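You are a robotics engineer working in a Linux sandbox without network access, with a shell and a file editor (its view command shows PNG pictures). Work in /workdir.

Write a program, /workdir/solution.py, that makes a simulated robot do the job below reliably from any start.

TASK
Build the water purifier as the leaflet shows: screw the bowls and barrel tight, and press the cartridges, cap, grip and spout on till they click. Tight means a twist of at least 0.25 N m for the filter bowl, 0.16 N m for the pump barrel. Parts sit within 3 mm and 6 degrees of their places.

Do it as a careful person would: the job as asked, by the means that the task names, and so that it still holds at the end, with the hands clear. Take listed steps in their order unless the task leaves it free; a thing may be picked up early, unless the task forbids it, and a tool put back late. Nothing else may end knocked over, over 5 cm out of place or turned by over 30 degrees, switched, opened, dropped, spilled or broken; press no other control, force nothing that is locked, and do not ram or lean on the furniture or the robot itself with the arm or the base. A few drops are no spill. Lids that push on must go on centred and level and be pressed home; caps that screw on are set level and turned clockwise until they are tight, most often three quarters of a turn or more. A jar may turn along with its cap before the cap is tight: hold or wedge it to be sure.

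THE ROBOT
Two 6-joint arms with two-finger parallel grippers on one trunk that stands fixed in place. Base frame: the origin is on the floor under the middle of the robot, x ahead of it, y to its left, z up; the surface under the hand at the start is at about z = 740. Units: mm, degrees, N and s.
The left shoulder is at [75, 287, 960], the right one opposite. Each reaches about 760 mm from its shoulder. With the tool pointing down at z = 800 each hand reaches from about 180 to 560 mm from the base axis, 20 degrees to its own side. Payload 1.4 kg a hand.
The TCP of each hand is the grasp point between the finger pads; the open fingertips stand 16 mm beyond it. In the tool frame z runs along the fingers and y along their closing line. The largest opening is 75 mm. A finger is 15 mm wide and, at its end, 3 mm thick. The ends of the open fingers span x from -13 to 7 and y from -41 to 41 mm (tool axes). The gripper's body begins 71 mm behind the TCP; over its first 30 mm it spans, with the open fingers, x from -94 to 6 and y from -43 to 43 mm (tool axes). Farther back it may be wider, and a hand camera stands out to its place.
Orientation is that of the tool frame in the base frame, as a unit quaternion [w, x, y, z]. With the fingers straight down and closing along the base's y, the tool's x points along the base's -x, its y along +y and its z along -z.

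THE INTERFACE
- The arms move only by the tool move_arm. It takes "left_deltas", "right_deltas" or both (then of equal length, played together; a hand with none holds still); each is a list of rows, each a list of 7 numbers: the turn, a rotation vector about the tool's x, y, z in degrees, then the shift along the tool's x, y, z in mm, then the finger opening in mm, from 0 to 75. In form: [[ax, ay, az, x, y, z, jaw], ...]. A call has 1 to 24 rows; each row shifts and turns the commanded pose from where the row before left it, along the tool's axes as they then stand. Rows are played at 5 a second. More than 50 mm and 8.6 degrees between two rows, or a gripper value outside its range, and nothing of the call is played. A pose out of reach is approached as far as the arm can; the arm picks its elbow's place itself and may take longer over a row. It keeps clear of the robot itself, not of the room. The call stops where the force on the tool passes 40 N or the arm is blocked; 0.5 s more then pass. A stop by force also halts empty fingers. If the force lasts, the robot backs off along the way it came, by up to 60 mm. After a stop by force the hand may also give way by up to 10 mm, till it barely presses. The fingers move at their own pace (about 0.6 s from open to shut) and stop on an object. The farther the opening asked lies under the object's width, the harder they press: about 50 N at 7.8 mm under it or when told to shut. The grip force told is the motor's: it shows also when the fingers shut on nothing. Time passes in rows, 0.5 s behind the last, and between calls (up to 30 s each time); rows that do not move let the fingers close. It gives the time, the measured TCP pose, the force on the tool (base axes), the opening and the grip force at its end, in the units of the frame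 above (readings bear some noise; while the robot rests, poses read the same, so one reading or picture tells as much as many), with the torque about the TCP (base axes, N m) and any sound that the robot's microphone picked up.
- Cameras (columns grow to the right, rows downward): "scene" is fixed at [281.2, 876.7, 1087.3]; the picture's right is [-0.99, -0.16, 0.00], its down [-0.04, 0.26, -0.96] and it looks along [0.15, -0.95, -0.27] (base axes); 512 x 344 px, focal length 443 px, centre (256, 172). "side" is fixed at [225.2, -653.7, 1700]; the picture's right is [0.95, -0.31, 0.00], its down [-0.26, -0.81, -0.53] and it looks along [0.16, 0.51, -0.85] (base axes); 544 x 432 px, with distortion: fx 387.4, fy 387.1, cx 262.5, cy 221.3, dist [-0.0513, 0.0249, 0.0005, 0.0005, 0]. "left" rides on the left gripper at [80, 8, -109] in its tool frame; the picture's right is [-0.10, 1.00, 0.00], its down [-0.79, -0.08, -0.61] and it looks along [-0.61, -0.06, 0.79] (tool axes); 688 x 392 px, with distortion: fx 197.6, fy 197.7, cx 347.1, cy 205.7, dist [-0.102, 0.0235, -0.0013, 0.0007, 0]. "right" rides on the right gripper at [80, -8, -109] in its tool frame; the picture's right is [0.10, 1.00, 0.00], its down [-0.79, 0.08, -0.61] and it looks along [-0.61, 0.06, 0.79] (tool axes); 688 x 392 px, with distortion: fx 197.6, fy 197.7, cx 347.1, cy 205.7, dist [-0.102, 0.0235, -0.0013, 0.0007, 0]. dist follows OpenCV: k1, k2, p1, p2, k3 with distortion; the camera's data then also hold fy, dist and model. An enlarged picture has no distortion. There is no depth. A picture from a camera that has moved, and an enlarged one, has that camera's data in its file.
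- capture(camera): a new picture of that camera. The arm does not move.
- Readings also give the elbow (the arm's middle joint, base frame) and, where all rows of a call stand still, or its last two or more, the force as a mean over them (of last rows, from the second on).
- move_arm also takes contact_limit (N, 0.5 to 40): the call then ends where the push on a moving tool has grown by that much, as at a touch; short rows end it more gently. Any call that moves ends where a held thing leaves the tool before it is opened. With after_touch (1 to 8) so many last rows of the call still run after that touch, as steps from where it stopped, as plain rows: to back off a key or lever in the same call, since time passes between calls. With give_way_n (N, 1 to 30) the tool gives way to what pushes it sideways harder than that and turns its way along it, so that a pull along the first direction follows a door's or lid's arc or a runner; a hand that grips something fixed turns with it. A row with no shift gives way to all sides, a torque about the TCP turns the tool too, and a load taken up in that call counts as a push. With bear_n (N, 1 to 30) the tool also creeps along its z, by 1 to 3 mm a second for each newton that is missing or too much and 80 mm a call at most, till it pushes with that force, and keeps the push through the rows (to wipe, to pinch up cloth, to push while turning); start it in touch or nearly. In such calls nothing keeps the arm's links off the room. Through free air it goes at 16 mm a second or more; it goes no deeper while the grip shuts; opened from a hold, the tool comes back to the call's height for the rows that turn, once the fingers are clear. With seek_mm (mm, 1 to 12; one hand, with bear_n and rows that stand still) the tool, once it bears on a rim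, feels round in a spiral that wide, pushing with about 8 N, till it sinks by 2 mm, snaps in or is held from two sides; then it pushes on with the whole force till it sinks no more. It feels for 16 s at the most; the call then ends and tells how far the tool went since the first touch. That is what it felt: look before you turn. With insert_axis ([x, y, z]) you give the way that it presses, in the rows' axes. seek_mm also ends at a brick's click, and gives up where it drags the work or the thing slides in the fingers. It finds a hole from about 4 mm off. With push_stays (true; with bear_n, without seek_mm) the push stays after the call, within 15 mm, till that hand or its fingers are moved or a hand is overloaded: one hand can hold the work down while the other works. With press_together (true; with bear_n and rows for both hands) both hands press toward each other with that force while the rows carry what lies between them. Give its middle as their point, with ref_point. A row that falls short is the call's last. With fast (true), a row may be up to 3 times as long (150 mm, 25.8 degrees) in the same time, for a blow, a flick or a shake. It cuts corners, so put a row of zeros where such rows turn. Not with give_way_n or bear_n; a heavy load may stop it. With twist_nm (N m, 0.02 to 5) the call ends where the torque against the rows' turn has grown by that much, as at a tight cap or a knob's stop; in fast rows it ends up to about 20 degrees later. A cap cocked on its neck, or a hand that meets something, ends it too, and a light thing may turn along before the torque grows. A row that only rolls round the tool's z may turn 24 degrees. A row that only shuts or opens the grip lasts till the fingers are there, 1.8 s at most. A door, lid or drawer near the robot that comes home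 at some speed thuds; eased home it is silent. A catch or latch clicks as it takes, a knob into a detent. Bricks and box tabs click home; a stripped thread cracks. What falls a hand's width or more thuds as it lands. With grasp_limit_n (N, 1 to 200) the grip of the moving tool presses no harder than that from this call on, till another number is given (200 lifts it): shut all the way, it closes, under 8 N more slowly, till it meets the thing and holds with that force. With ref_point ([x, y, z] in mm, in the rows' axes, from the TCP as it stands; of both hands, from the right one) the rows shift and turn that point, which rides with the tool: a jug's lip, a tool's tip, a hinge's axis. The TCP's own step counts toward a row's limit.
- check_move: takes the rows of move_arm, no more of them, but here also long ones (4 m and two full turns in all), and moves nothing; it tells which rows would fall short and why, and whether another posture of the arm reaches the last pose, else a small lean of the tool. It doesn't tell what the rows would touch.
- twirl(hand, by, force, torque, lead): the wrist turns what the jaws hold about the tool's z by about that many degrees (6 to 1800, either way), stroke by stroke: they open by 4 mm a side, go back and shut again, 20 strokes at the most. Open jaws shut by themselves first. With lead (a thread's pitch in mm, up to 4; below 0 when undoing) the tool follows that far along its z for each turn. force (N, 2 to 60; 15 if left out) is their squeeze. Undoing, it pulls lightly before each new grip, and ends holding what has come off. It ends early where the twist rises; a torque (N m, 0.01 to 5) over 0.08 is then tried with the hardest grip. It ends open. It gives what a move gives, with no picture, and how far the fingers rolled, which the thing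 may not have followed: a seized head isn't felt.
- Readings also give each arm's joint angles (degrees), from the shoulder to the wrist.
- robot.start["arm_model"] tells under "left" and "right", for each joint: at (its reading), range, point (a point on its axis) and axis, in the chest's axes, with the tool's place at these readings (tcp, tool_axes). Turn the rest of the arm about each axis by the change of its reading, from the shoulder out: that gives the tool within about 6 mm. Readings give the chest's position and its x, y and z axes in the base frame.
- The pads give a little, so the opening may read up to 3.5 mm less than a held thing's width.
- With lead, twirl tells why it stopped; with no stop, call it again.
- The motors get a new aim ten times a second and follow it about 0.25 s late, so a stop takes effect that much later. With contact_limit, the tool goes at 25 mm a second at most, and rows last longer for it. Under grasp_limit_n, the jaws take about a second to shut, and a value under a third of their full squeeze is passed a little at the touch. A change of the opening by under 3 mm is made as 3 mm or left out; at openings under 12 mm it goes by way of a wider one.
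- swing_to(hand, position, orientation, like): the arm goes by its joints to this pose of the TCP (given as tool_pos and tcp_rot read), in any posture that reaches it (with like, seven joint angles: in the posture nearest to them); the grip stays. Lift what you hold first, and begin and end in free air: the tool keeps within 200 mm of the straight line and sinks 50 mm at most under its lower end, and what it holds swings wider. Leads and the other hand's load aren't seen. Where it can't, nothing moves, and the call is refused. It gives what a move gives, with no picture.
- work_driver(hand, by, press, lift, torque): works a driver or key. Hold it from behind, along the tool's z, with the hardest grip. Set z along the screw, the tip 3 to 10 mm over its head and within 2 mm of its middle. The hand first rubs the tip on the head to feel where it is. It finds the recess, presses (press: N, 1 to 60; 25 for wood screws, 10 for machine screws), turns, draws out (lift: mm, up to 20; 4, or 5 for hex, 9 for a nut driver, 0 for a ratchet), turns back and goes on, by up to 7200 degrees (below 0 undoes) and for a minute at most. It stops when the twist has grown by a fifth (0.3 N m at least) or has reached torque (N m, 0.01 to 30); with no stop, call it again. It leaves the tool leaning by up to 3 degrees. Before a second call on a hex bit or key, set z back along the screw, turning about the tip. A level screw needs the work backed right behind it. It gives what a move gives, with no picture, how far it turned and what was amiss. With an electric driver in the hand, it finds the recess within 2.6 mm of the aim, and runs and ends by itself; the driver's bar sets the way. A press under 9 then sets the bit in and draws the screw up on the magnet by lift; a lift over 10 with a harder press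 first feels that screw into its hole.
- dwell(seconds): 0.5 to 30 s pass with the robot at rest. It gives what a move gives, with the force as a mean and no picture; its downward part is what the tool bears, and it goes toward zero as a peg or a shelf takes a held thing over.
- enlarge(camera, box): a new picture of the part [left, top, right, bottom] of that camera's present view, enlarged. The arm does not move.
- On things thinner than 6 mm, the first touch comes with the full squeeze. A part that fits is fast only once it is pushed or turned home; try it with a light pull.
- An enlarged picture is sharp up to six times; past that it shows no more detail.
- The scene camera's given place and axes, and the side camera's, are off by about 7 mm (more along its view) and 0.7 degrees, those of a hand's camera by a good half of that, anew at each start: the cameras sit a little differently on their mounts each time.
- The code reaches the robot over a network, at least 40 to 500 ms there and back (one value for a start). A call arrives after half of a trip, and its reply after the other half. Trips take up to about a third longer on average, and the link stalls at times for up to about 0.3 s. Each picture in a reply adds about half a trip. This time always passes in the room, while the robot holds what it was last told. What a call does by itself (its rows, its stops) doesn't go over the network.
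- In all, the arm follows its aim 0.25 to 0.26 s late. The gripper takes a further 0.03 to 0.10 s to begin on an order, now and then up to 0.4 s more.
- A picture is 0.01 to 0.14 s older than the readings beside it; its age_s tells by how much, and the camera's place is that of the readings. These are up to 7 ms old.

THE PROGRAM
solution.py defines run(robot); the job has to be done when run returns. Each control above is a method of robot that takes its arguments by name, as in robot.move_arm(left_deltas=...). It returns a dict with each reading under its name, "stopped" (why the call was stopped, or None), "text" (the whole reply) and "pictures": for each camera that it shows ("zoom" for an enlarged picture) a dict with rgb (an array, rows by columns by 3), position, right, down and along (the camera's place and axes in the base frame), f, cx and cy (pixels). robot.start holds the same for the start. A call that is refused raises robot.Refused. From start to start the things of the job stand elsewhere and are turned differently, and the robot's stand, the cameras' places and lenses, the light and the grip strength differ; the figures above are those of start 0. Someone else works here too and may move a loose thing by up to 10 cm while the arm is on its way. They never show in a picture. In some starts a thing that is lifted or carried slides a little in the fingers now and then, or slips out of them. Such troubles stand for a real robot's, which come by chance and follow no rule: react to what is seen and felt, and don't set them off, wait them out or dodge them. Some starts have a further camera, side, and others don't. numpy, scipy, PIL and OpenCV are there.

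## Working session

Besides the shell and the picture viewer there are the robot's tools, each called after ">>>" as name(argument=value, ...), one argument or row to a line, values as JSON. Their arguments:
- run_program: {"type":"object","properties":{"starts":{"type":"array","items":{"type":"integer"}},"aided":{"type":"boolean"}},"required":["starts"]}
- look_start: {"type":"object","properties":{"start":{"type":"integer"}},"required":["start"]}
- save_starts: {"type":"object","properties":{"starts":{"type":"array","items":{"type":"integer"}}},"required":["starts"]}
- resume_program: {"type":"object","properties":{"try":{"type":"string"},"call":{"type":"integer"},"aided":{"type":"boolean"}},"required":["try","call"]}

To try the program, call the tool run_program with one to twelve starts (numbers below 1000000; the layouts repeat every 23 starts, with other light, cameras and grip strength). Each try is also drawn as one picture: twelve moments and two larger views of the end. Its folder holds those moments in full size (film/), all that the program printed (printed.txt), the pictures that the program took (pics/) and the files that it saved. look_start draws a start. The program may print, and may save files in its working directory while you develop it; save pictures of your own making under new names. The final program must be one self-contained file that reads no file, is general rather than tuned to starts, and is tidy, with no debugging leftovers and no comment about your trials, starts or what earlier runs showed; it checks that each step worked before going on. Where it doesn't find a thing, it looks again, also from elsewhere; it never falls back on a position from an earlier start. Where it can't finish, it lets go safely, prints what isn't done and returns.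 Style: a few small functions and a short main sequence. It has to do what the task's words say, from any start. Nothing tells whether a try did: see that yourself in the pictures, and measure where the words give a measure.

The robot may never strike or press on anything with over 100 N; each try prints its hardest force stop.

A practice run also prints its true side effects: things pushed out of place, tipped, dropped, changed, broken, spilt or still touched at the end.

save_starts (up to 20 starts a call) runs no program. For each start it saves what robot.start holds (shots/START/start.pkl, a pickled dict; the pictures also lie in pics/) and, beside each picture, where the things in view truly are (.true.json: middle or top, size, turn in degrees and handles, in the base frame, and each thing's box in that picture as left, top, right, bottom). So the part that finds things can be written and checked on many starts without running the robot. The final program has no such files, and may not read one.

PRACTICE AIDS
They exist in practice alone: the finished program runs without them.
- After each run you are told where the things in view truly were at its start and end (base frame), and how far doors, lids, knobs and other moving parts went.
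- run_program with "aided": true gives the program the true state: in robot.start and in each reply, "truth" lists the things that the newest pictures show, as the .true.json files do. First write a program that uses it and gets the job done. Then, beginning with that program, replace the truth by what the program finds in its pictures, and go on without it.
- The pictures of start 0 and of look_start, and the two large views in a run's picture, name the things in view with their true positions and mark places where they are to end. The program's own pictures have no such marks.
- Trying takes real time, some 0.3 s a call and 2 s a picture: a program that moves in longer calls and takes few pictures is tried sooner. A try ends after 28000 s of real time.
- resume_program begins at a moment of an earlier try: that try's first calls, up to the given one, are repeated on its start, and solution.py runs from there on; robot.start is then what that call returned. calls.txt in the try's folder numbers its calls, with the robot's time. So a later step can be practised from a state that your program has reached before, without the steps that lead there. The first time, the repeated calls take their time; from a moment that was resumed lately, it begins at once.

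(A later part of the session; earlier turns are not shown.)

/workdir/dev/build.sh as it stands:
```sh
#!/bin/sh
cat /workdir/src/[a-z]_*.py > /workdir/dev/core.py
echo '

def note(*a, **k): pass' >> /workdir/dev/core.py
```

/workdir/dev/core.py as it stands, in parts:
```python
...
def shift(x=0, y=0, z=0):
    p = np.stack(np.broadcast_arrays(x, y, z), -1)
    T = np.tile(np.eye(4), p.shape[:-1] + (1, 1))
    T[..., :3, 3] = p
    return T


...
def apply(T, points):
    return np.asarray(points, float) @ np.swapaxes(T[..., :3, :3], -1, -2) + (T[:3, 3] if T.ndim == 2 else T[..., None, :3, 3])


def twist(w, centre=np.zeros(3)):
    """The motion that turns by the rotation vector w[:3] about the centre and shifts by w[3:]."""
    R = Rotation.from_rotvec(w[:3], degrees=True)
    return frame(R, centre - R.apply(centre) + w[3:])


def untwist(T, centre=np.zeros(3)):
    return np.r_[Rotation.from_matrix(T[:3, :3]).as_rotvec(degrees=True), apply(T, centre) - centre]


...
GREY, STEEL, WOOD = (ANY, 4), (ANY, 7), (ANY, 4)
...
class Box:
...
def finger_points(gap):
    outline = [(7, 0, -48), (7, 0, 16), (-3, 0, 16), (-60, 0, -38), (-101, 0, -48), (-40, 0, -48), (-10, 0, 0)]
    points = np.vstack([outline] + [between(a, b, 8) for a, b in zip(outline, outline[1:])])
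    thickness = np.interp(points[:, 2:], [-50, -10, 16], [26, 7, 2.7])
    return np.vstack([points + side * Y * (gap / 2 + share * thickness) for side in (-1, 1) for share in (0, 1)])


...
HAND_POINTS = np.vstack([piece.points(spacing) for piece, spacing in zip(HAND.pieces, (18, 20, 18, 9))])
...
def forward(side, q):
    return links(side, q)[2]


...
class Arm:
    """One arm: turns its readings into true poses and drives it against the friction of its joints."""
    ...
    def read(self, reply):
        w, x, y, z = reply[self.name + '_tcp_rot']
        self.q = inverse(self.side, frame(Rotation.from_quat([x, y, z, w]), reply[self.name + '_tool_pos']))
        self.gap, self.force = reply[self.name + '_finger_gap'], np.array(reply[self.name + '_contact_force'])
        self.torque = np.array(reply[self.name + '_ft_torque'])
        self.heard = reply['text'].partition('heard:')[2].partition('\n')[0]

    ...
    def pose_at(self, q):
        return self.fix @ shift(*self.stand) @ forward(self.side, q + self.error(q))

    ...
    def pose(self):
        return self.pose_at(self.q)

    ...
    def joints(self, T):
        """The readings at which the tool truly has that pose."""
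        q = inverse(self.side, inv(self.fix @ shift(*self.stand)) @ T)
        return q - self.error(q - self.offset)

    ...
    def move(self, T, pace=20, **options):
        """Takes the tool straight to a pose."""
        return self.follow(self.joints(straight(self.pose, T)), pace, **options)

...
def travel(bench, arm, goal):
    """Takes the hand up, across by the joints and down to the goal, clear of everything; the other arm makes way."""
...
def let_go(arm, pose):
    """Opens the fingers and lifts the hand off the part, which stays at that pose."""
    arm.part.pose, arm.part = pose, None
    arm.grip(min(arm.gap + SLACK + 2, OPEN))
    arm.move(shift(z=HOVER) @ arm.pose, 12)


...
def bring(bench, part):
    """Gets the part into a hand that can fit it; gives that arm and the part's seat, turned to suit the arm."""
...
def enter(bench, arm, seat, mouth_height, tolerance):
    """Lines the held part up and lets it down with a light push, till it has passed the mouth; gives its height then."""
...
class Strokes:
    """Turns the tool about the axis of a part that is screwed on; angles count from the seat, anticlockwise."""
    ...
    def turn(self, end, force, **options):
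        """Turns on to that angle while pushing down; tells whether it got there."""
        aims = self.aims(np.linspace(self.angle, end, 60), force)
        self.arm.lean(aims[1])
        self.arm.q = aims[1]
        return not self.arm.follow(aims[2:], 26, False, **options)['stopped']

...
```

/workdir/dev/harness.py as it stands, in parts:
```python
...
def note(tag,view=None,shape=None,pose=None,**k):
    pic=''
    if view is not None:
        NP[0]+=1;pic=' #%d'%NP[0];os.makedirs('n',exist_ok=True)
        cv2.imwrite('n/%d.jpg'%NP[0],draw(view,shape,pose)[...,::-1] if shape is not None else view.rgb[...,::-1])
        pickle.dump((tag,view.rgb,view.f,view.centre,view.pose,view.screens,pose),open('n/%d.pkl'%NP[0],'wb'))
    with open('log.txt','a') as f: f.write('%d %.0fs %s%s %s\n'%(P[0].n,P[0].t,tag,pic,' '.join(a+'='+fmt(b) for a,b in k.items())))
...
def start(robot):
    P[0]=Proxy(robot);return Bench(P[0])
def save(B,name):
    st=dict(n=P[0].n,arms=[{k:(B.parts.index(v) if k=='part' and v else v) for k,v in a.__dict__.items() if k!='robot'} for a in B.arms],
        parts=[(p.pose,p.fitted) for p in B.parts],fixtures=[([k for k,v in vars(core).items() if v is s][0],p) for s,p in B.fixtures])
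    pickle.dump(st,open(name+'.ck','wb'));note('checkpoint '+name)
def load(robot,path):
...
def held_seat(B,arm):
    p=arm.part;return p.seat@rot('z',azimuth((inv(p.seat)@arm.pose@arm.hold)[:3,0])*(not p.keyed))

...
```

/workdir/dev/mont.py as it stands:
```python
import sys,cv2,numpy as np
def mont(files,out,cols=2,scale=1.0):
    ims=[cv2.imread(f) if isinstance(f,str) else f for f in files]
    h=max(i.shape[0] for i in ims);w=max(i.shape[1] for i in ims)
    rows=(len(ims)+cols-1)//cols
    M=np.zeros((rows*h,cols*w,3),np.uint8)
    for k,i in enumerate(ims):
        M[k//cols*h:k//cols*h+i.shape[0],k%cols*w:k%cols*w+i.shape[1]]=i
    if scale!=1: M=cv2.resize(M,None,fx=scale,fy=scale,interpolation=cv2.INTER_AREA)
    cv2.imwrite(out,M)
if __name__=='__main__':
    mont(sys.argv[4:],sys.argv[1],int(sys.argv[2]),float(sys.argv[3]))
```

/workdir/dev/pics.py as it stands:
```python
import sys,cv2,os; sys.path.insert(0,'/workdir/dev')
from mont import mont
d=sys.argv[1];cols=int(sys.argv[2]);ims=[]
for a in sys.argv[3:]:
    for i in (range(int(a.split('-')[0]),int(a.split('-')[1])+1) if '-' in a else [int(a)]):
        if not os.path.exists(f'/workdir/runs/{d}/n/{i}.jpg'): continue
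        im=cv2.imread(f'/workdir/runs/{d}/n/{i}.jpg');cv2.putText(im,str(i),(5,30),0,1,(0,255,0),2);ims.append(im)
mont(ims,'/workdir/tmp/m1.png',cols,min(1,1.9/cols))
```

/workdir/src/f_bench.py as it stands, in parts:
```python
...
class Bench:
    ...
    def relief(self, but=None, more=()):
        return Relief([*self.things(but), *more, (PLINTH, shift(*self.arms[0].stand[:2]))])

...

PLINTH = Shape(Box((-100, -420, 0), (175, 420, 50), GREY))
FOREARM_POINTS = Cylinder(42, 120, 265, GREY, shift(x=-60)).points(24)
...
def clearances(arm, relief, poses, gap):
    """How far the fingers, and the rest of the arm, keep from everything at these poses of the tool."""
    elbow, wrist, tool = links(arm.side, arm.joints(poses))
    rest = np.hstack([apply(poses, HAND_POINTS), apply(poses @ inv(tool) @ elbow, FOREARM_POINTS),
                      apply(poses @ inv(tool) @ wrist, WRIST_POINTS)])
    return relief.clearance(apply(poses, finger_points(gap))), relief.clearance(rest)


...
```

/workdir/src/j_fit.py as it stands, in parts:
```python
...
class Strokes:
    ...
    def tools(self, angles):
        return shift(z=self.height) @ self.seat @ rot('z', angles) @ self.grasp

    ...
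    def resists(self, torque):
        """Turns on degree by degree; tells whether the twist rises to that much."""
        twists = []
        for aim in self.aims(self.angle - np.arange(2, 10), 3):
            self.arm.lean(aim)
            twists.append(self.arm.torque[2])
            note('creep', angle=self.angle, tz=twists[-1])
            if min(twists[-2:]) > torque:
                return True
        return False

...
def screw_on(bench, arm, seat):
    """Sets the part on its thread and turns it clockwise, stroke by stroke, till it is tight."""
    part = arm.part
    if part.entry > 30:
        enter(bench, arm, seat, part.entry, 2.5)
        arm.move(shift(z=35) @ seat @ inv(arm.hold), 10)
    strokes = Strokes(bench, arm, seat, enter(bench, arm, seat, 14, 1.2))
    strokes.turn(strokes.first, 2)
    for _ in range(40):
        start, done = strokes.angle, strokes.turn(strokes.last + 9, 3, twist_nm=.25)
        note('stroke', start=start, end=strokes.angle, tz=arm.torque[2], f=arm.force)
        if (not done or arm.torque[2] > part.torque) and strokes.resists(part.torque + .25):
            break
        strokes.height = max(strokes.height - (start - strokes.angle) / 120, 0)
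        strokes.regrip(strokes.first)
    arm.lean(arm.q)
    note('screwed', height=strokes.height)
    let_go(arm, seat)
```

```bash
cd /workdir && python3 - <<'E'
p='src/f_bench.py';s=open(p).read()
s=s.replace("Box((-100, -420, 0), (175, 420, 50), GREY)","Box((-100, -435, 0), (172, 435, 125), GREY)")
open(p,'w').write(s)
p='src/j_fit.py';s=open(p).read()
s=s.replace("note('creep', angle=self.angle, tz=twists[-1])","note('creep', angle=self.angle, tz=twists[-1], f=self.arm.force, d=10 * (self.arm.aim - self.arm.q))")
s=s.replace("tz=arm.torque[2], f=arm.force)\n","tz=arm.torque[2], f=arm.force, off=untwist(arm.pose @ inv(strokes.tools(strokes.angle)), arm.pose[:3, 3]))\n")
open(p,'w').write(s)
E
sh dev/build.sh; cat > dev/t1.py <<'E'
from harness import *
core.note=lambda *a,**k:None
B=load(None,'034_start0/done5');part=B.parts[5]
a=B.arms[1];T=shift(z=-50)@a.pose;rel=B.relief(part);print(a.hold,T)
for d in range(-30,20,5):
    t=twist([0,0,d,0,0,0],B.parts[5].seat[:3,3])@T
    pts=np.vstack([apply(t,HAND_POINTS),apply(t,finger_points(54))]);r=norm(pts[:,:2]-[0,25],axis=1)-27;h=pts[:,2]-138
    dist=np.hypot(r.clip(0),h.clip(0));k=dist.argmin()
    print(d,clearances(a,rel,t[None],54),dist[k],apply(inv(t),pts[k]))
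E
cd dev && python3 t1.py; ls ../runs/034_start0/film
```

```text
[[-0.54  0.   -0.84 73.45]
 [-0.    1.    0.01 -0.05]
 [ 0.84  0.01 -0.54 50.54]
 [ 0.    0.    0.    1.  ]] [[ -0.51   0.52   0.69  -6.16]
 [  0.28   0.85  -0.44 -59.97]
 [ -0.82  -0.03  -0.58 111.62]
 [  0.     0.     0.     1.  ]]
-30 (array([-1.64]), array([nan])) 0.0 [  6.  43. -48.]
-25 (array([-3.9]), array([-0.57])) 0.0 [  6.  43. -48.]
-20 (array([-8.41]), array([-0.57])) 0.0 [  6.  43. -48.]
-15 (array([-8.41]), array([-0.57])) 0.0 [  6.  43. -48.]
-10 (array([-8.41]), array([-0.57])) 0.0 [  6.  43. -48.]
-5 (array([-8.41]), array([-0.57])) 0.0 [  7.    52.05 -48.  ]
0 (array([-8.41]), array([2.])) 0.0 [  7.    52.05 -48.  ]
5 (array([-1.64]), array([6.])) 1.9195688401119746 [  7.    52.05 -48.  ]
10 (array([6.]), array([10.])) 7.636394777246018 [  7.    52.05 -48.  ]
15 (array([6.]), array([13.98])) 13.30550191046919 [  7.    50.15 -44.  ]
00_639s.png
01_673s.png
02_673s.png
03_709s.png
04_746s.png
05_789s.png
06_789s.png
07_834s.png
08_878s.png
09_925s.png
10_925s.png
11_960s.png/workdir/dev/core.py:736: RuntimeWarning: invalid value encountered in cast
  return np.clip(np.int32((points[..., :2] - self.CORNER) / self.CELL + .5), 0, [519, 899]).astype(np.int32)
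```

>>> resume_program(
  try="033_start0",
  call=475,
  aided=true,
)

```text
start 0: the program ran to its end; ended at 1306 s after 280 calls; force stops 0; side effects: none; picture: runs/035_start0/film.png
truly, at the start (base frame, mm): bowl seal middle [450.0, -288.0, 752.0], turned -90.0 degrees; bowl seal middle [450.0, -372.0, 752.0], turned -90.0 degrees; pump piston middle [560.0, 210.0, 806.0], turned -90.0 degrees; sediment cartridge middle [383.0, -9.0, 756.0], turned -63.0 degrees; carbon cartridge middle [615.0, 27.0, 756.0], turned -49.0 degrees; filter bowl middle [381.0, -492.0, 767.0], turned 25.0 degrees; filter bowl middle [543.0, -371.0, 767.0], turned 85.0 degrees; pump barrel middle [302.0, 174.0, 756.0], turned -18.0 degrees; barrel cap middle [380.0, 353.0, 747.0], turned 163.0 degrees; pump grip middle [415.0, 178.0, 755.0], turned -10.0 degrees; purifier spout middle [672.0, -201.0, 747.0], turned -150.0 degrees
truly, at the end (base frame, mm): bowl seal middle [510.0, -5.0, 768.0], turned -70.0 degrees; bowl seal middle [510.0, -91.0, 768.0], turned -47.0 degrees; pump piston middle [510.0, 75.0, 842.0], turned -104.0 degrees; carbon cartridge middle [510.0, -90.0, 824.0], turned -165.0 degrees; filter bowl middle [510.0, -90.0, 831.0], turned -2.0 degrees; filter bowl middle [510.0, -5.0, 824.0], turned 130.0 degrees; pump barrel middle [510.0, 75.0, 816.0], turned -166.0 degrees; barrel cap middle [380.0, 353.0, 747.0], turned 163.0 degrees; pump grip middle [415.0, 178.0, 755.0], turned -10.0 degrees; purifier spout middle [672.0, -201.0, 747.0], turned -150.0 degrees; leaflet middle [871.0, -2.0, 873.0], turned -90.0 degrees
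```

```bash
cd /workdir && grep -v "hold #\| push F\|bowl seal\|sight #" runs/035_start0/log.txt | cut -c1-170
```

```text
477 819s grasp part=bowl cost=9.50 arm=right hold=0 askew=0 gap=68 tilt=54.00
481 835s look_again #1 score=0.00 off=[-0.0 0.0 7.7 18.9 18.3 -0.0]
487 842s grasp part=bowl cost=9.47 arm=right hold=0 askew=0 gap=68 tilt=54.00
489 851s look_again #2 score=0.86 off=[0.1 -0.1 -0.7 0.4 1.1 1.0]
492 853s look_again #3 score=0.87 off=[0.0 -0.0 0.2 0.4 1.4 -0.1]
493 855s at grasp off=[-0.1 -0.4 -0.3 -1.8 0.2 -0.2] stopped=None
494 857s gripped gap=53.10 width=54
498 867s checkpoint over5 
500 870s line up off=[-0.3 -0.5 0.2 -0.4 -0.0 2.3]
502 872s line up off=[-0.2 0.4 0.3 -1.4 -0.8 -1.6]
510 880s entered off=[0.1 0.7 -0.3 -1.6 0.2 72.7] mouth=94
513 884s line up off=[-0.3 -0.1 -0.2 -1.5 -2.2 3.9]
515 887s line up off=[-0.4 0.4 -0.0 -1.0 0.1 -0.1]
523 895s entered off=[-1.0 0.6 0.2 -1.6 -1.5 10.3] mouth=14
528 912s stroke start=51.17 end=-97.63 tz=0.04 f=[0.3 -4.2 3.6] off=[-1.7 -1.8 0.0 12.6 -15.4 -1.2]
537 937s ! stopped=stopped in row 6 (right hand): the torque grew by the amount asked; the commanded pose is now the measured one sound=['stopped in row 6 (right hand): t
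537 937s stroke start=50.46 end=-80.11 tz=0.10 f=[-1.6 -3.3 -1.0] off=[0.1 2.9 0.0 -3.7 0.6 -12.4]
538 938s creep angle=-80.37 tz=1.84 f=[-1.4 -6.7 3.2] d=[3.8 1.2 5.3 12.5 10.6 15.6]
539 939s screwed height=9.10
542 942s TRUTH name=filter bowl centre=[510.0, -90.0, 831.0] size=[54.0, 54.0, 108.0] yaw=-2.00 tilt=0 foot_top_z=[777.0, 885.0]
542 942s TRUTH name=filter bowl centre=[510.0, -5.0, 824.0] size=[54.0, 54.0, 108.0] yaw=130.00 tilt=0 foot_top_z=[770.0, 878.0]
542 942s checkpoint done5 
542 942s grasp part=barrel cost=19.78 arm=left hold=0 askew=0 gap=46.50 tilt=-105.00
545 954s look_again #17 score=0.53 off=[0.1 0.3 -0.3 -1.7 -0.6 0.7]
548 957s look_again #18 score=0.47 off=[0.0 0.0 0.0 0.2 0.3 0.4]
549 959s at grasp off=[0.1 -0.1 -0.3 -0.1 0.8 0.5] stopped=None
550 960s gripped gap=31.50 width=32.50
560 974s set down off=[-0.5 0.1 -0.7 -1.0 -2.8 -0.1]
562 977s grasp part=barrel cost=13.14 arm=left hold=1 askew=0 gap=46.50 tilt=54.00
565 986s look_again #21 score=0.66 off=[0.2 0.0 0.5 -5.5 0.9 2.7]
568 989s look_again #22 score=0.60 off=[0.0 0.0 0.4 -0.3 1.3 0.3]
569 991s at grasp off=[-0.0 -0.1 0.0 -2.0 -0.0 0.3] stopped=None
570 992s gripped gap=30.90 width=32.50
574 1001s checkpoint over6 
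576 1004s line up off=[-0.6 -0.6 -0.6 1.6 -2.0 7.7]
578 1006s line up off=[0.2 0.0 -0.0 -0.3 0.7 -0.4]
588 1016s entered off=[0.1 0.0 0.7 -0.2 0.3 6.5] mouth=14
592 1026s stroke start=10.61 end=-92.42 tz=0.05 f=[-1.6 -0.2 1.9] off=[0.0 -0.3 -0.0 -0.0 0.5 -1.0]
599 1044s stroke start=12.34 end=-92.53 tz=0.05 f=[-3.4 1.2 2.7] off=[-0.2 -0.2 0.0 -0.4 0.5 0.8]
606 1063s stroke start=12.18 end=-92.16 tz=0.07 f=[-4.9 0.7 2.3] off=[-0.0 -0.0 0.0 -0.2 0.9 1.9]
613 1082s stroke start=12.29 end=-92.65 tz=0.05 f=[-5.3 0.6 2.7] off=[0.1 -0.4 -0.0 -0.2 0.9 0.3]
620 1100s stroke start=12.44 end=-92.35 tz=0.02 f=[-4.7 0.1 1.6] off=[0.1 -0.2 -0.0 -0.2 0.6 1.8]
627 1117s stroke start=12.33 end=-92.91 tz=0.04 f=[-7.1 1.3 0.2] off=[0.3 -0.4 -0.0 -0.8 0.1 0.8]
634 1134s stroke start=12.54 end=-92.42 tz=0.07 f=[-5.0 -0.8 0.7] off=[0.1 -0.1 -0.0 -0.7 0.0 2.9]
641 1151s stroke start=12.33 end=-92.99 tz=0.06 f=[-6.7 0.8 3.5] off=[0.2 -0.4 -0.0 -0.4 0.7 1.8]
648 1170s stroke start=12.07 end=-92.78 tz=-0.05 f=[-2.3 1.8 3.9] off=[0.5 0.2 0.0 -0.4 0.4 3.0]
655 1188s stroke start=12.17 end=-92.70 tz=0.00 f=[-6.8 2.5 3.0] off=[0.3 -0.1 -0.0 -1.2 1.0 3.2]
662 1203s ! stopped=stopped in row 8 (left hand): the torque grew by the amount asked; the commanded pose is now the measured one sound=['stopped in row 8 (left hand): th
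662 1203s stroke start=12.33 end=-17.25 tz=-0.15 f=[2.1 0.0 -2.5] off=[0.4 0.0 -0.0 -1.5 1.8 4.1]
663 1204s creep angle=-17.56 tz=0.24 f=[-1.3 -0.7 3.9] d=[3.1 15.2 11.2 13.7 20.2 11.4]
664 1205s creep angle=-17.97 tz=0.32 f=[-2.4 1.4 7.8] d=[4.9 14.0 11.4 15.4 26.1 16.0]
665 1206s creep angle=-18.59 tz=0.34 f=[-6.4 0.5 8.1] d=[4.7 13.6 13.5 11.9 27.1 20.3]
666 1207s creep angle=-19.46 tz=0.41 f=[-3.5 -0.3 8.1] d=[4.7 14.0 11.5 15.7 27.2 22.0]
667 1208s creep angle=-20.66 tz=0.30 f=[-7.3 2.1 8.8] d=[4.0 14.4 13.6 11.4 24.0 21.3]
668 1209s creep angle=-21.17 tz=0.35 f=[-5.8 0.7 9.0] d=[5.4 14.1 14.5 10.4 28.9 25.0]
669 1210s creep angle=-22.63 tz=0.27 f=[-5.1 0.8 7.5] d=[3.8 14.2 15.6 9.2 23.3 21.7]
670 1211s creep angle=-23.82 tz=0.27 f=[-5.9 2.3 8.1] d=[2.8 13.4 16.7 8.9 20.4 20.3]
677 1221s ! stopped=stopped in row 3 (left hand): the torque grew by the amount asked; the commanded pose is now the measured one sound=['stopped in row 3 (left hand): th
677 1221s stroke start=12.38 end=7.25 tz=-0.09 f=[-1.0 1.4 -1.0] off=[-0.4 -0.5 -0.0 0.6 2.3 -1.8]
678 1222s creep angle=6.78 tz=0.23 f=[0.6 -0.5 2.5] d=[-0.0 4.9 11.3 16.1 19.3 16.1]
679 1223s creep angle=6.68 tz=0.25 f=[1.3 -1.3 3.2] d=[1.6 1.7 17.7 7.6 26.5 25.3]
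680 1224s creep angle=6.03 tz=0.34 f=[-0.7 -1.4 4.8] d=[1.8 0.6 19.5 5.8 28.6 28.6]
681 1225s creep angle=5.53 tz=0.44 f=[2.7 -2.2 2.5] d=[2.5 -0.6 23.9 -1.1 31.6 34.1]
682 1226s creep angle=4.62 tz=0.59 f=[1.4 -3.2 3.8] d=[3.1 -0.6 19.7 8.1 34.3 32.8]
683 1228s screwed height=0
686 1230s TRUTH name=pump barrel centre=[510.0, 75.0, 816.0] size=[32.0, 32.0, 100.0] yaw=-166.00 tilt=0 foot_top_z=[766.0, 866.0]
686 1230s TRUTH name=barrel cap centre=[380.0, 353.0, 747.0] size=[42.0, 42.0, 15.0] yaw=163.00 tilt=0 foot_top_z=[740.0, 755.0]
686 1230s checkpoint done6 
686 1230s grasp part=piston cost=7.38 arm=left hold=0 askew=0 gap=21.80 tilt=35.00
688 1233s look_again #30 score=0.71 off=[0.0 0.0 0.0 4.6 2.8 0.9]
691 1236s look_again #31 score=0.71 off=[0.0 0.0 0.0 -1.0 -0.0 2.0]
692 1237s at grasp off=[0.1 0.0 0.0 -0.2 -1.9 -0.6] stopped=None
693 1238s gripped gap=6.90 width=7.80
696 1243s checkpoint over7 
698 1245s line up off=[-0.4 -0.2 -0.4 0.8 -2.6 2.5]
700 1248s line up off=[-0.3 -1.1 -0.3 4.6 -1.0 -4.3]
702 1251s line up off=[-0.1 0.1 0.3 1.2 -0.5 -0.7]
704 1254s line up off=[-0.1 0.1 -0.1 -0.7 -1.0 -0.8]
714 1263s entered off=[-1.7 -3.7 0.2 2.8 -1.1 69.9] mouth=86
714 1263s TRUTH name=pump piston centre=[509.0, 75.0, 910.0] size=[22.0, 22.0, 125.0] yaw=-105.00 tilt=1 foot_top_z=[847.0, 973.0]
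752 1303s TRUTH name=pump piston centre=[511.0, 74.0, 843.0] size=[22.0, 22.0, 125.0] yaw=-104.00 tilt=1 foot_top_z=[780.0, 906.0]
752 1303s in off=[2.3 5.1 0.4 -11.0 4.5 0.9]
752 1303s checkpoint in7 
755 1306s TRUTH name=pump piston centre=[510.0, 75.0, 842.0] size=[22.0, 22.0, 125.0] yaw=-104.00 tilt=0 foot_top_z=[780.0, 905.0]
755 1306s checkpoint done7 
```

```bash
cd /workdir
cat > solution.py <<'E'
import sys; sys.path.insert(0,'/workdir/dev')
from harness import *
@guarded
def run(robot):
    B=load(None,'035_start0/over5');a=B.arms[1];seat=held_seat(B,a)
    st=Strokes(B,a,seat,9);print(st.first,st.last)
    q=a.joints(st.tools(np.linspace(st.first,st.last,21)))
    N=start(robot);b=N.arms[1]
    poses=forward(-1,np.vstack([b.q,q]))
    rows=[[*map(float, untwist(inv(x) @ y)), 75.] for x, y in zip(poses, poses[1:])]
    r=robot.check_move(right_deltas=rows)
    print(q[-6:],r['text'][:1500],list(r))
E
```

```text
(no output)
```

>>> run_program(
  starts=[0],
)

```text
start 0: the program ran to its end; ended at 10 s after 1 calls; force stops 0; side effects: none; picture: runs/036_start0/film.png
truly, at the start (base frame, mm): bowl seal middle [450.0, -288.0, 752.0], turned -90.0 degrees; bowl seal middle [450.0, -372.0, 752.0], turned -90.0 degrees; pump piston middle [560.0, 210.0, 806.0], turned -90.0 degrees; sediment cartridge middle [383.0, -9.0, 756.0], turned -63.0 degrees; carbon cartridge middle [615.0, 27.0, 756.0], turned -49.0 degrees; filter bowl middle [381.0, -492.0, 767.0], turned 25.0 degrees; filter bowl middle [543.0, -371.0, 767.0], turned 85.0 degrees; pump barrel middle [302.0, 174.0, 756.0], turned -18.0 degrees; barrel cap middle [380.0, 353.0, 747.0], turned 163.0 degrees; pump grip middle [415.0, 178.0, 755.0], turned -10.0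 degrees; purifier spout middle [672.0, -201.0, 747.0], turned -150.0 degrees
truly, at the end (base frame, mm): bowl seal middle [450.0, -288.0, 752.0], turned -90.0 degrees; bowl seal middle [450.0, -372.0, 752.0], turned -90.0 degrees; pump piston middle [560.0, 210.0, 806.0], turned -90.0 degrees; sediment cartridge middle [383.0, -9.0, 756.0], turned -63.0 degrees; carbon cartridge middle [615.0, 27.0, 756.0], turned -49.0 degrees; filter bowl middle [381.0, -492.0, 767.0], turned 25.0 degrees; filter bowl middle [543.0, -371.0, 767.0], turned 85.0 degrees; pump barrel middle [302.0, 174.0, 756.0], turned -18.0 degrees; barrel cap middle [380.0, 353.0, 747.0], turned 163.0 degrees; pump grip middle [415.0, 178.0, 755.0], turned -10.0 degrees; purifier spout middle [672.0, -201.0, 747.0], turned -150.0 degrees
54 -102
[[ 33.64  31.27 104.27   3.02  35.34  31.76]
 [ 34.9   34.03  98.45  11.82  41.2   40.74]
 [ 35.86  37.62  91.04  22.93  46.08  51.05]
 [ 36.54  42.32  81.68  36.48  49.75  62.77]
 [ 36.94  48.46  69.85  52.34  52.03  75.64]
 [ 37.08  56.61  54.48  70.35  52.81  89.01]] every row is in reach ['stopped', 'text', 'every row is in reach', 'pictures']
```

```bash
cd /workdir && cat > solution.py <<'E'
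import sys; sys.path.insert(0,'/workdir/dev')
from harness import *
def bias(a,tag):
    note(tag,cart=untwist(a.pose_at(a.aim-a.lead)@inv(a.pose),a.pose[:3,3]),q=a.q,f=a.force,tz=a.torque[2])
@guarded
def run(robot):
    B=load(robot,'033_start0/snug');arm=B.arms[0];part=B.parts[4];arm.aim=arm.q
    let_go(arm,part.seat);part.fitted=True
    f=Arm.follow
    def follow(s,*a,**k):
        r=f(s,*a,**k);bias(s,'bias '+s.name);return r
    Arm.follow=follow
    part=B.parts[5];arm,seat=bring(B,part)
    travel(B,arm,shift(z=part.entry+18)@seat@inv(arm.hold));save(B,'over5')
    enter(B, arm, seat, part.entry, 2.5)
    arm.move(shift(z=35) @ seat @ inv(arm.hold), 10)
    st=Strokes(B,arm,seat,enter(B, arm, seat, 14, 1.2));save(B,'on5')
    for a in [*range(10,st.first,20),*range(st.first,st.last+8,-15)]:
        st.turn(a,3);note('at',a=a,got=st.angle,off=untwist(arm.pose @ inv(st.tools(st.angle)), arm.pose[:3, 3]))
E
```

```text
(no output)
```

>>> resume_program(
  try="033_start0",
  call=475,
  aided=true,
)

```text
start 0: the program ran to its end; ended at 931 s after 75 calls; force stops 0; side effects: wp bowl0 is still touched; picture: runs/037_start0/film.png
truly, at the start (base frame, mm): bowl seal middle [450.0, -288.0, 752.0], turned -90.0 degrees; bowl seal middle [450.0, -372.0, 752.0], turned -90.0 degrees; pump piston middle [560.0, 210.0, 806.0], turned -90.0 degrees; sediment cartridge middle [383.0, -9.0, 756.0], turned -63.0 degrees; carbon cartridge middle [615.0, 27.0, 756.0], turned -49.0 degrees; filter bowl middle [381.0, -492.0, 767.0], turned 25.0 degrees; filter bowl middle [543.0, -371.0, 767.0], turned 85.0 degrees; pump barrel middle [302.0, 174.0, 756.0], turned -18.0 degrees; barrel cap middle [380.0, 353.0, 747.0], turned 163.0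 degrees; pump grip middle [415.0, 178.0, 755.0], turned -10.0 degrees; purifier spout middle [672.0, -201.0, 747.0], turned -150.0 degrees
truly, at the end (base frame, mm): bowl seal middle [510.0, -5.0, 768.0], turned -70.0 degrees; bowl seal middle [510.0, -91.0, 768.0], turned -47.0 degrees; pump piston middle [560.0, 210.0, 806.0], turned -90.0 degrees; carbon cartridge middle [511.0, -90.0, 824.0], turned -165.0 degrees; filter bowl middle [510.0, -90.0, 832.0], turned 138.0 degrees; filter bowl middle [510.0, -5.0, 824.0], turned 130.0 degrees; pump barrel middle [302.0, 174.0, 756.0], turned -18.0 degrees; barrel cap middle [380.0, 353.0, 747.0], turned 163.0 degrees; pump grip middle [415.0, 178.0, 755.0], turned -10.0 degrees; purifier spout middle [672.0, -201.0, 747.0], turned -150.0 degrees; leaflet middle [871.0, -2.0, 873.0], turned -90.0 degrees
```

```bash
cd /workdir && grep "bias\| at a\|EXC\|!" runs/037_start0/log.txt | cut -c1-170
```

```text
478 828s bias left cart=[-0.3 0.4 -0.7 3.9 0.9 0.5] q=[29.9 -2.0 85.5 80.1 -0.6 -0.7] f=[2.7 0.6 2.3] tz=-0.06
480 834s bias right cart=[0.1 -0.6 0.4 0.2 -0.3 10.0] q=[-57.1 30.2 123.1 23.2 -36.3 98.4] f=[-0.2 0.3 1.5] tz=0.01
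483 841s bias right cart=[-0.3 -0.6 0.7 -1.5 -1.4 14.4] q=[-29.9 26.6 77.9 75.2 -0.6 -0.5] f=[-2.7 1.1 -2.9] tz=-0.01
488 850s bias right cart=[0.0 -0.4 0.4 -0.8 0.2 9.0] q=[-43.3 42.9 97.4 56.9 -33.8 59.8] f=[-1.0 2.0 0.8] tz=0.02
490 851s bias right cart=[-0.0 -0.3 0.2 -1.8 0.1 10.6] q=[-44.1 44.0 98.6 55.7 -33.9 59.6] f=[1.6 -2.3 0.2] tz=0.02
491 853s bias right cart=[-0.1 -0.4 0.2 -1.9 -0.0 8.9] q=[-43.9 47.5 99.3 51.6 -34.0 59.9] f=[-0.1 -0.5 1.7] tz=-0.01
493 854s bias right cart=[0.1 -0.6 0.3 -1.4 0.9 9.5] q=[-43.1 49.6 100.5 47.4 -34.0 61.0] f=[0.1 -1.5 1.2] tz=0.04
495 858s bias right cart=[-0.2 -0.7 0.5 -1.0 -1.5 16.1] q=[-43.0 42.8 101.1 53.8 -34.3 61.3] f=[1.8 -1.7 -1.6] tz=-0.03
498 866s bias right cart=[0.2 -2.5 0.7 -0.7 1.9 18.6] q=[16.8 18.7 98.3 17.1 -27.2 -21.3] f=[0.8 -0.6 1.6] tz=0.00
499 869s bias right cart=[0.8 -1.4 0.3 -1.4 2.5 16.0] q=[17.5 19.3 99.9 12.8 -26.8 -22.1] f=[0.1 0.2 0.6] tz=-0.02
501 871s bias right cart=[0.5 -1.6 0.4 -1.0 2.7 17.4] q=[17.2 20.1 99.8 12.9 -27.4 -21.2] f=[-0.2 -0.8 0.6] tz=0.00
511 881s bias right cart=[0.5 -1.6 0.4 -1.7 1.9 14.6] q=[17.1 25.3 106.5 0.5 -27.5 -21.3] f=[1.5 0.6 -0.2] tz=-0.02
512 883s bias right cart=[0.8 -1.6 0.8 -0.8 2.9 15.7] q=[17.2 26.4 109.6 -3.6 -26.7 -21.1] f=[0.3 0.6 1.4] tz=-0.01
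514 886s bias right cart=[0.6 -1.8 0.9 -0.7 2.4 15.6] q=[17.1 27.3 109.7 -4.9 -27.7 -20.9] f=[0.3 0.0 0.7] tz=0.02
526 898s bias right cart=[-2.4 3.1 0.3 -11.0 -7.6 -17.1] q=[14.7 31.3 106.5 -2.6 -37.9 -28.1] f=[-9.2 -0.5 7.1] tz=-0.70
526 898s at a=10 got=9.04 off=[0.7 0.6 0.0 -0.4 1.9 -1.7]
528 900s bias right cart=[-3.2 2.0 -0.5 -7.1 -16.7 -14.8] q=[12.7 40.3 88.1 23.3 -52.7 -52.4] f=[-6.9 4.9 3.7] tz=-0.86
528 900s at a=30 got=29.82 off=[1.1 0.6 0.0 -0.4 11.2 -1.0]
530 904s bias right cart=[-5.1 -1.3 0.1 3.3 -24.5 -13.4] q=[12.4 58.3 53.9 68.3 -60.9 -86.4] f=[-4.2 6.6 4.0] tz=-0.90
530 904s at a=50 got=49.92 off=[2.8 2.4 0.1 -6.4 19.3 0.1]
532 906s bias right cart=[-5.3 -1.7 -0.0 4.4 -24.6 -13.3] q=[12.3 60.0 50.8 72.0 -61.2 -88.9] f=[-11.5 6.4 3.0] tz=-1.07
532 906s at a=51 got=51.10 off=[3.1 2.7 0.1 -7.3 19.4 0.1]
534 908s bias right cart=[-6.2 1.2 -2.1 -4.4 -25.9 -14.5] q=[12.6 45.5 79.2 34.6 -58.8 -62.5] f=[3.6 7.2 3.7] tz=0.05
534 908s at a=36 got=37.59 off=[3.9 1.0 0.0 -1.8 20.4 0.4]
536 912s bias right cart=[-5.3 3.8 -2.8 -13.7 -25.3 -16.1] q=[13.9 37.5 96.2 7.5 -49.8 -40.6] f=[9.2 7.2 1.6] tz=0.07
536 912s at a=21 got=23.12 off=[3.5 -0.6 0.0 4.2 19.8 0.1]
538 915s bias right cart=[-4.7 5.6 -1.8 -21.9 -23.2 -17.8] q=[16.3 32.9 107.0 -10.0 -36.3 -23.8] f=[9.0 6.2 0.4] tz=0.10
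538 915s at a=6 got=7.23 off=[2.9 -1.7 0.0 9.8 17.5 -0.4]
540 918s bias right cart=[-4.3 6.9 -1.4 -28.6 -19.9 -19.8] q=[19.3 30.4 113.0 -19.2 -21.4 -12.0] f=[7.5 4.5 0.9] tz=0.10
540 918s at a=-9 got=-7.93 off=[2.4 -2.6 0.0 14.6 13.7 -0.5]
542 920s bias right cart=[-3.8 7.9 -1.0 -32.1 -17.2 -21.2] q=[23.2 29.3 115.6 -23.0 -5.1 -1.9] f=[11.3 4.1 1.3] tz=0.11
542 920s at a=-24 got=-23.05 off=[1.8 -3.4 0.0 17.4 10.6 -0.1]
544 923s bias right cart=[-2.9 7.9 -0.7 -33.1 -12.6 -20.5] q=[27.1 29.6 114.7 -21.4 11.2 7.8] f=[7.4 2.7 -2.0] tz=0.06
544 923s at a=-39 got=-38.07 off=[0.8 -3.6 0.0 18.8 6.0 -0.4]
546 926s bias right cart=[-2.0 6.9 0.4 -32.2 -5.8 -17.9] q=[30.6 31.5 109.8 -13.4 27.1 19.6] f=[6.0 -1.0 -0.3] tz=0.11
546 926s at a=-54 got=-53.96 off=[0.1 -2.9 0.0 19.2 -0.0 -1.5]
548 928s bias right cart=[-0.8 6.3 1.6 -29.2 1.6 -15.0] q=[33.3 35.1 101.1 0.7 41.2 34.7] f=[4.5 -3.9 2.1] tz=0.06
548 928s at a=-69 got=-69.93 off=[-0.6 -2.6 0.0 18.1 -5.9 -2.1]
550 931s bias right cart=[0.4 5.2 2.1 -24.3 9.5 -13.5] q=[34.9 41.3 86.7 24.6 51.2 55.5] f=[2.8 -2.4 2.2] tz=0.01
550 931s at a=-84 got=-85.46 off=[-1.0 -1.9 0.0 15.2 -11.5 -1.8]
```

```bash
cd /workdir && cat > dev/t1.py <<'E'
from harness import *
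import glob
core.note=lambda *a,**k:None
for f in ['025_start0/over0','026_start0/done0','026_start0/over1','026_start0/done1','026_start0/over2','028_start0/over2','028_start0/done2','028_start0/over3','028_start0/done3','029_start0/done3','030_start0/over4','033_start0/stroke0','033_start0/stroke7','035_start0/over5','035_start0/done5','035_start0/over6','035_start0/done6','035_start0/over7','035_start0/done7']:
    B=load(None,f)
    print(f,*[untwist(a.pose_at(a.aim-a.lead)@inv(a.pose),a.pose[:3,3]).round(1) for a in B.arms],[a.part.name[:4] if a.part else '' for a in B.arms])
for f in ['035_start0/over5','028_start0/over3','035_start0/done7']:
    B=load(None,f);print([(a.aim-a.lead-a.q) for a in B.arms],[a.q.round() for a in B.arms])
E
cd dev && python3 t1.py
```

```text
025_start0/over0 [-0.5  0.4 -0.5 -4.4 -1.7 -0.8] [-0.4  0.5  0.1 -4.9 -2.9 -3.1] ['', 'seal']
026_start0/done0 [-0.5  0.4 -0.5 -4.4 -1.7 -0.8] [-0.1 -0.5  0.2 -2.3 -1.6  8.9] ['', '']
026_start0/over1 [-0.5  0.4 -0.5 -4.4 -1.7 -0.8] [-0.2  0.3  0.2 -3.4 -1.  -0.3] ['', 'seal']
026_start0/done1 [-0.5  0.4 -0.5 -4.4 -1.7 -0.8] [ 0.  -0.4  0.3 -1.  -0.6  9.4] ['', '']
026_start0/over2 [-0.5  0.4 -0.5 -4.4 -1.7 -0.8] [ 0.3 -0.5  0.1 -2.3 -1.7  3.4] ['', 'sedi']
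028_start0/over2 [-0.1  0.4 -0.2 -3.  -1.7 -5.8] [ 0.3  0.1  0.2 -1.9  0.1  5.6] ['sedi', '']
028_start0/done2 [-0.7 -0.  -0.2 -0.9 -1.8  6.8] [ 0.3  0.1  0.2 -1.9  0.1  5.6] ['', '']
028_start0/over3 [-0.2  1.3 -0.4 -1.1 -3.  -1.2] [-0.  -0.3  0.  -1.4 -0.8  1.9] ['', 'carb']
028_start0/done3 [-0.2  1.3 -0.4 -1.1 -3.  -1.2] [-0.1 -0.4  0.4 -2.4  1.8  8.5] ['', '']
029_start0/done3 [-0.2  1.3 -0.4 -1.1 -3.  -1.2] [ 0.  -0.4  0.4 -2.  -0.3  8.5] ['', '']
030_start0/over4 [-0.7 -0.2 -0.5  1.6 -3.7 -0.2] [ 0.   0.4  0.2 -2.  -0.8  6.6] ['bowl', '']
033_start0/stroke0 [-0.1  0.9 -0.2 -4.3 -1.7 -2.1] [ 0.   0.4  0.2 -2.  -0.8  6.6] ['bowl', '']
033_start0/stroke7 [ 0.3  1.3 -0.5 -2.8 -1.2 -1.9] [ 0.   0.4  0.2 -2.  -0.8  6.6] ['bowl', '']
035_start0/over5 [-0.2  0.6 -0.7  4.   0.4  1. ] [ 0.  -1.6  0.7 -2.3  1.2 15. ] ['', 'bowl']
035_start0/done5 [-0.2  0.6 -0.7  4.   0.4  1. ] [ 0.2 -1.1  0.4  0.8  1.3  9. ] ['', '']
035_start0/over6 [-0.7 -1.2  0.1  5.  -1.9  7.3] [ 0.7  0.7  1.   3.5 -2.  -2. ] ['barr', '']
035_start0/done6 [-0.8 -1.1  0.1  1.1 -1.3  7.9] [ 0.7  0.7  1.   3.5 -2.  -2. ] ['', '']
035_start0/over7 [-0.8 -1.6 -0.6  3.  -2.3  5. ] [ 0.7  0.7  1.   3.5 -2.  -2. ] ['pist', '']
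035_start0/done7 [-0.5 -1.  -0.2  0.5  2.1  8.7] [ 0.7  0.7  1.   3.5 -2.  -2. ] ['', '']
[array([-0.44,  1.43, -1.67,  0.86, -0.06,  0.32]), array([ 0.24, -1.76, -0.42,  0.96, -0.08, -0.7 ])] [array([30., -2., 86., 80., -0., -0.]), array([ 17.,  18.,  99.,  16., -27., -21.])]
[array([-0.71,  0.5 , -0.29,  1.  , -0.5 , -0.15]), array([ 0.03, -0.63,  0.64, -0.24,  0.11, -0.09])] [array([30., -2., 86., 79.,  1., -0.]), array([25., 31., 90., 26.,  0.,  1.])]
[array([ 0.3 , -1.31,  0.47, -0.34,  0.27,  0.38]), array([-0.25,  1.54, -1.14,  0.47, -0.69, -1.11])] [array([-26.,  31.,  75.,  40.,   1.,  -3.]), array([-30.,  -3.,  87.,  79.,   1.,   1.])]
```

```bash
cd /workdir && awk '$1>=714 && $1<=750' runs/035_start0/log.txt | grep "push F" | cut -c1-110 | awk 'NR%3==0'; python3 dev/pics.py 035_start0 3 33-44
```

```text
717 1268s push F=5.00 left=90.87 at=[-0.2 -0.6 0.5 2.2 -0.4] read=[-0.4 -0.3 -0.7]
720 1271s push F=4.53 left=83.96 at=[-0.1 -0.5 0.3 1.8 -1.3] read=[-0.3 0.3 -1.1]
723 1274s push F=2.67 left=75.87 at=[-0.2 -0.4 0.4 1.9 -0.5] read=[-0.9 -0.6 -0.4]
726 1277s push F=4.97 left=67.00 at=[-0.2 -0.5 0.4 2.0 -0.8] read=[0.1 0.2 -0.7]
729 1280s push F=4.64 left=61.93 at=[-0.2 -0.5 0.4 1.7 -0.4] read=[0.7 -0.9 1.3]
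732 1283s push F=4.34 left=55.26 at=[-0.3 -0.6 0.4 1.5 -0.9] read=[4.8 -2.3 1.3]
735 1286s push F=7.35 left=47.17 at=[-0.2 -0.5 0.5 1.6 -0.6] read=[1.1 -1.0 1.3]
738 1289s push F=6.59 left=41.09 at=[-0.2 -0.5 0.5 1.8 -0.2] read=[1.3 -1.1 0.1]
741 1292s push F=6.02 left=33.77 at=[-0.3 -0.6 0.4 1.2 -1.7] read=[4.1 -2.7 1.4]
744 1295s push F=7.06 left=26.38 at=[-0.1 -0.5 0.5 1.4 -0.3] read=[1.6 -1.0 0.5]
747 1298s push F=5.86 left=18.99 at=[-0.2 -0.6 0.4 1.1 -0.8] read=[4.6 -2.2 5.2]
750 1301s push F=10.00 left=18.25 at=[-0.4 -0.8 0.4 1.5 -0.9] read=[1.2 -0.6 9.6]
```

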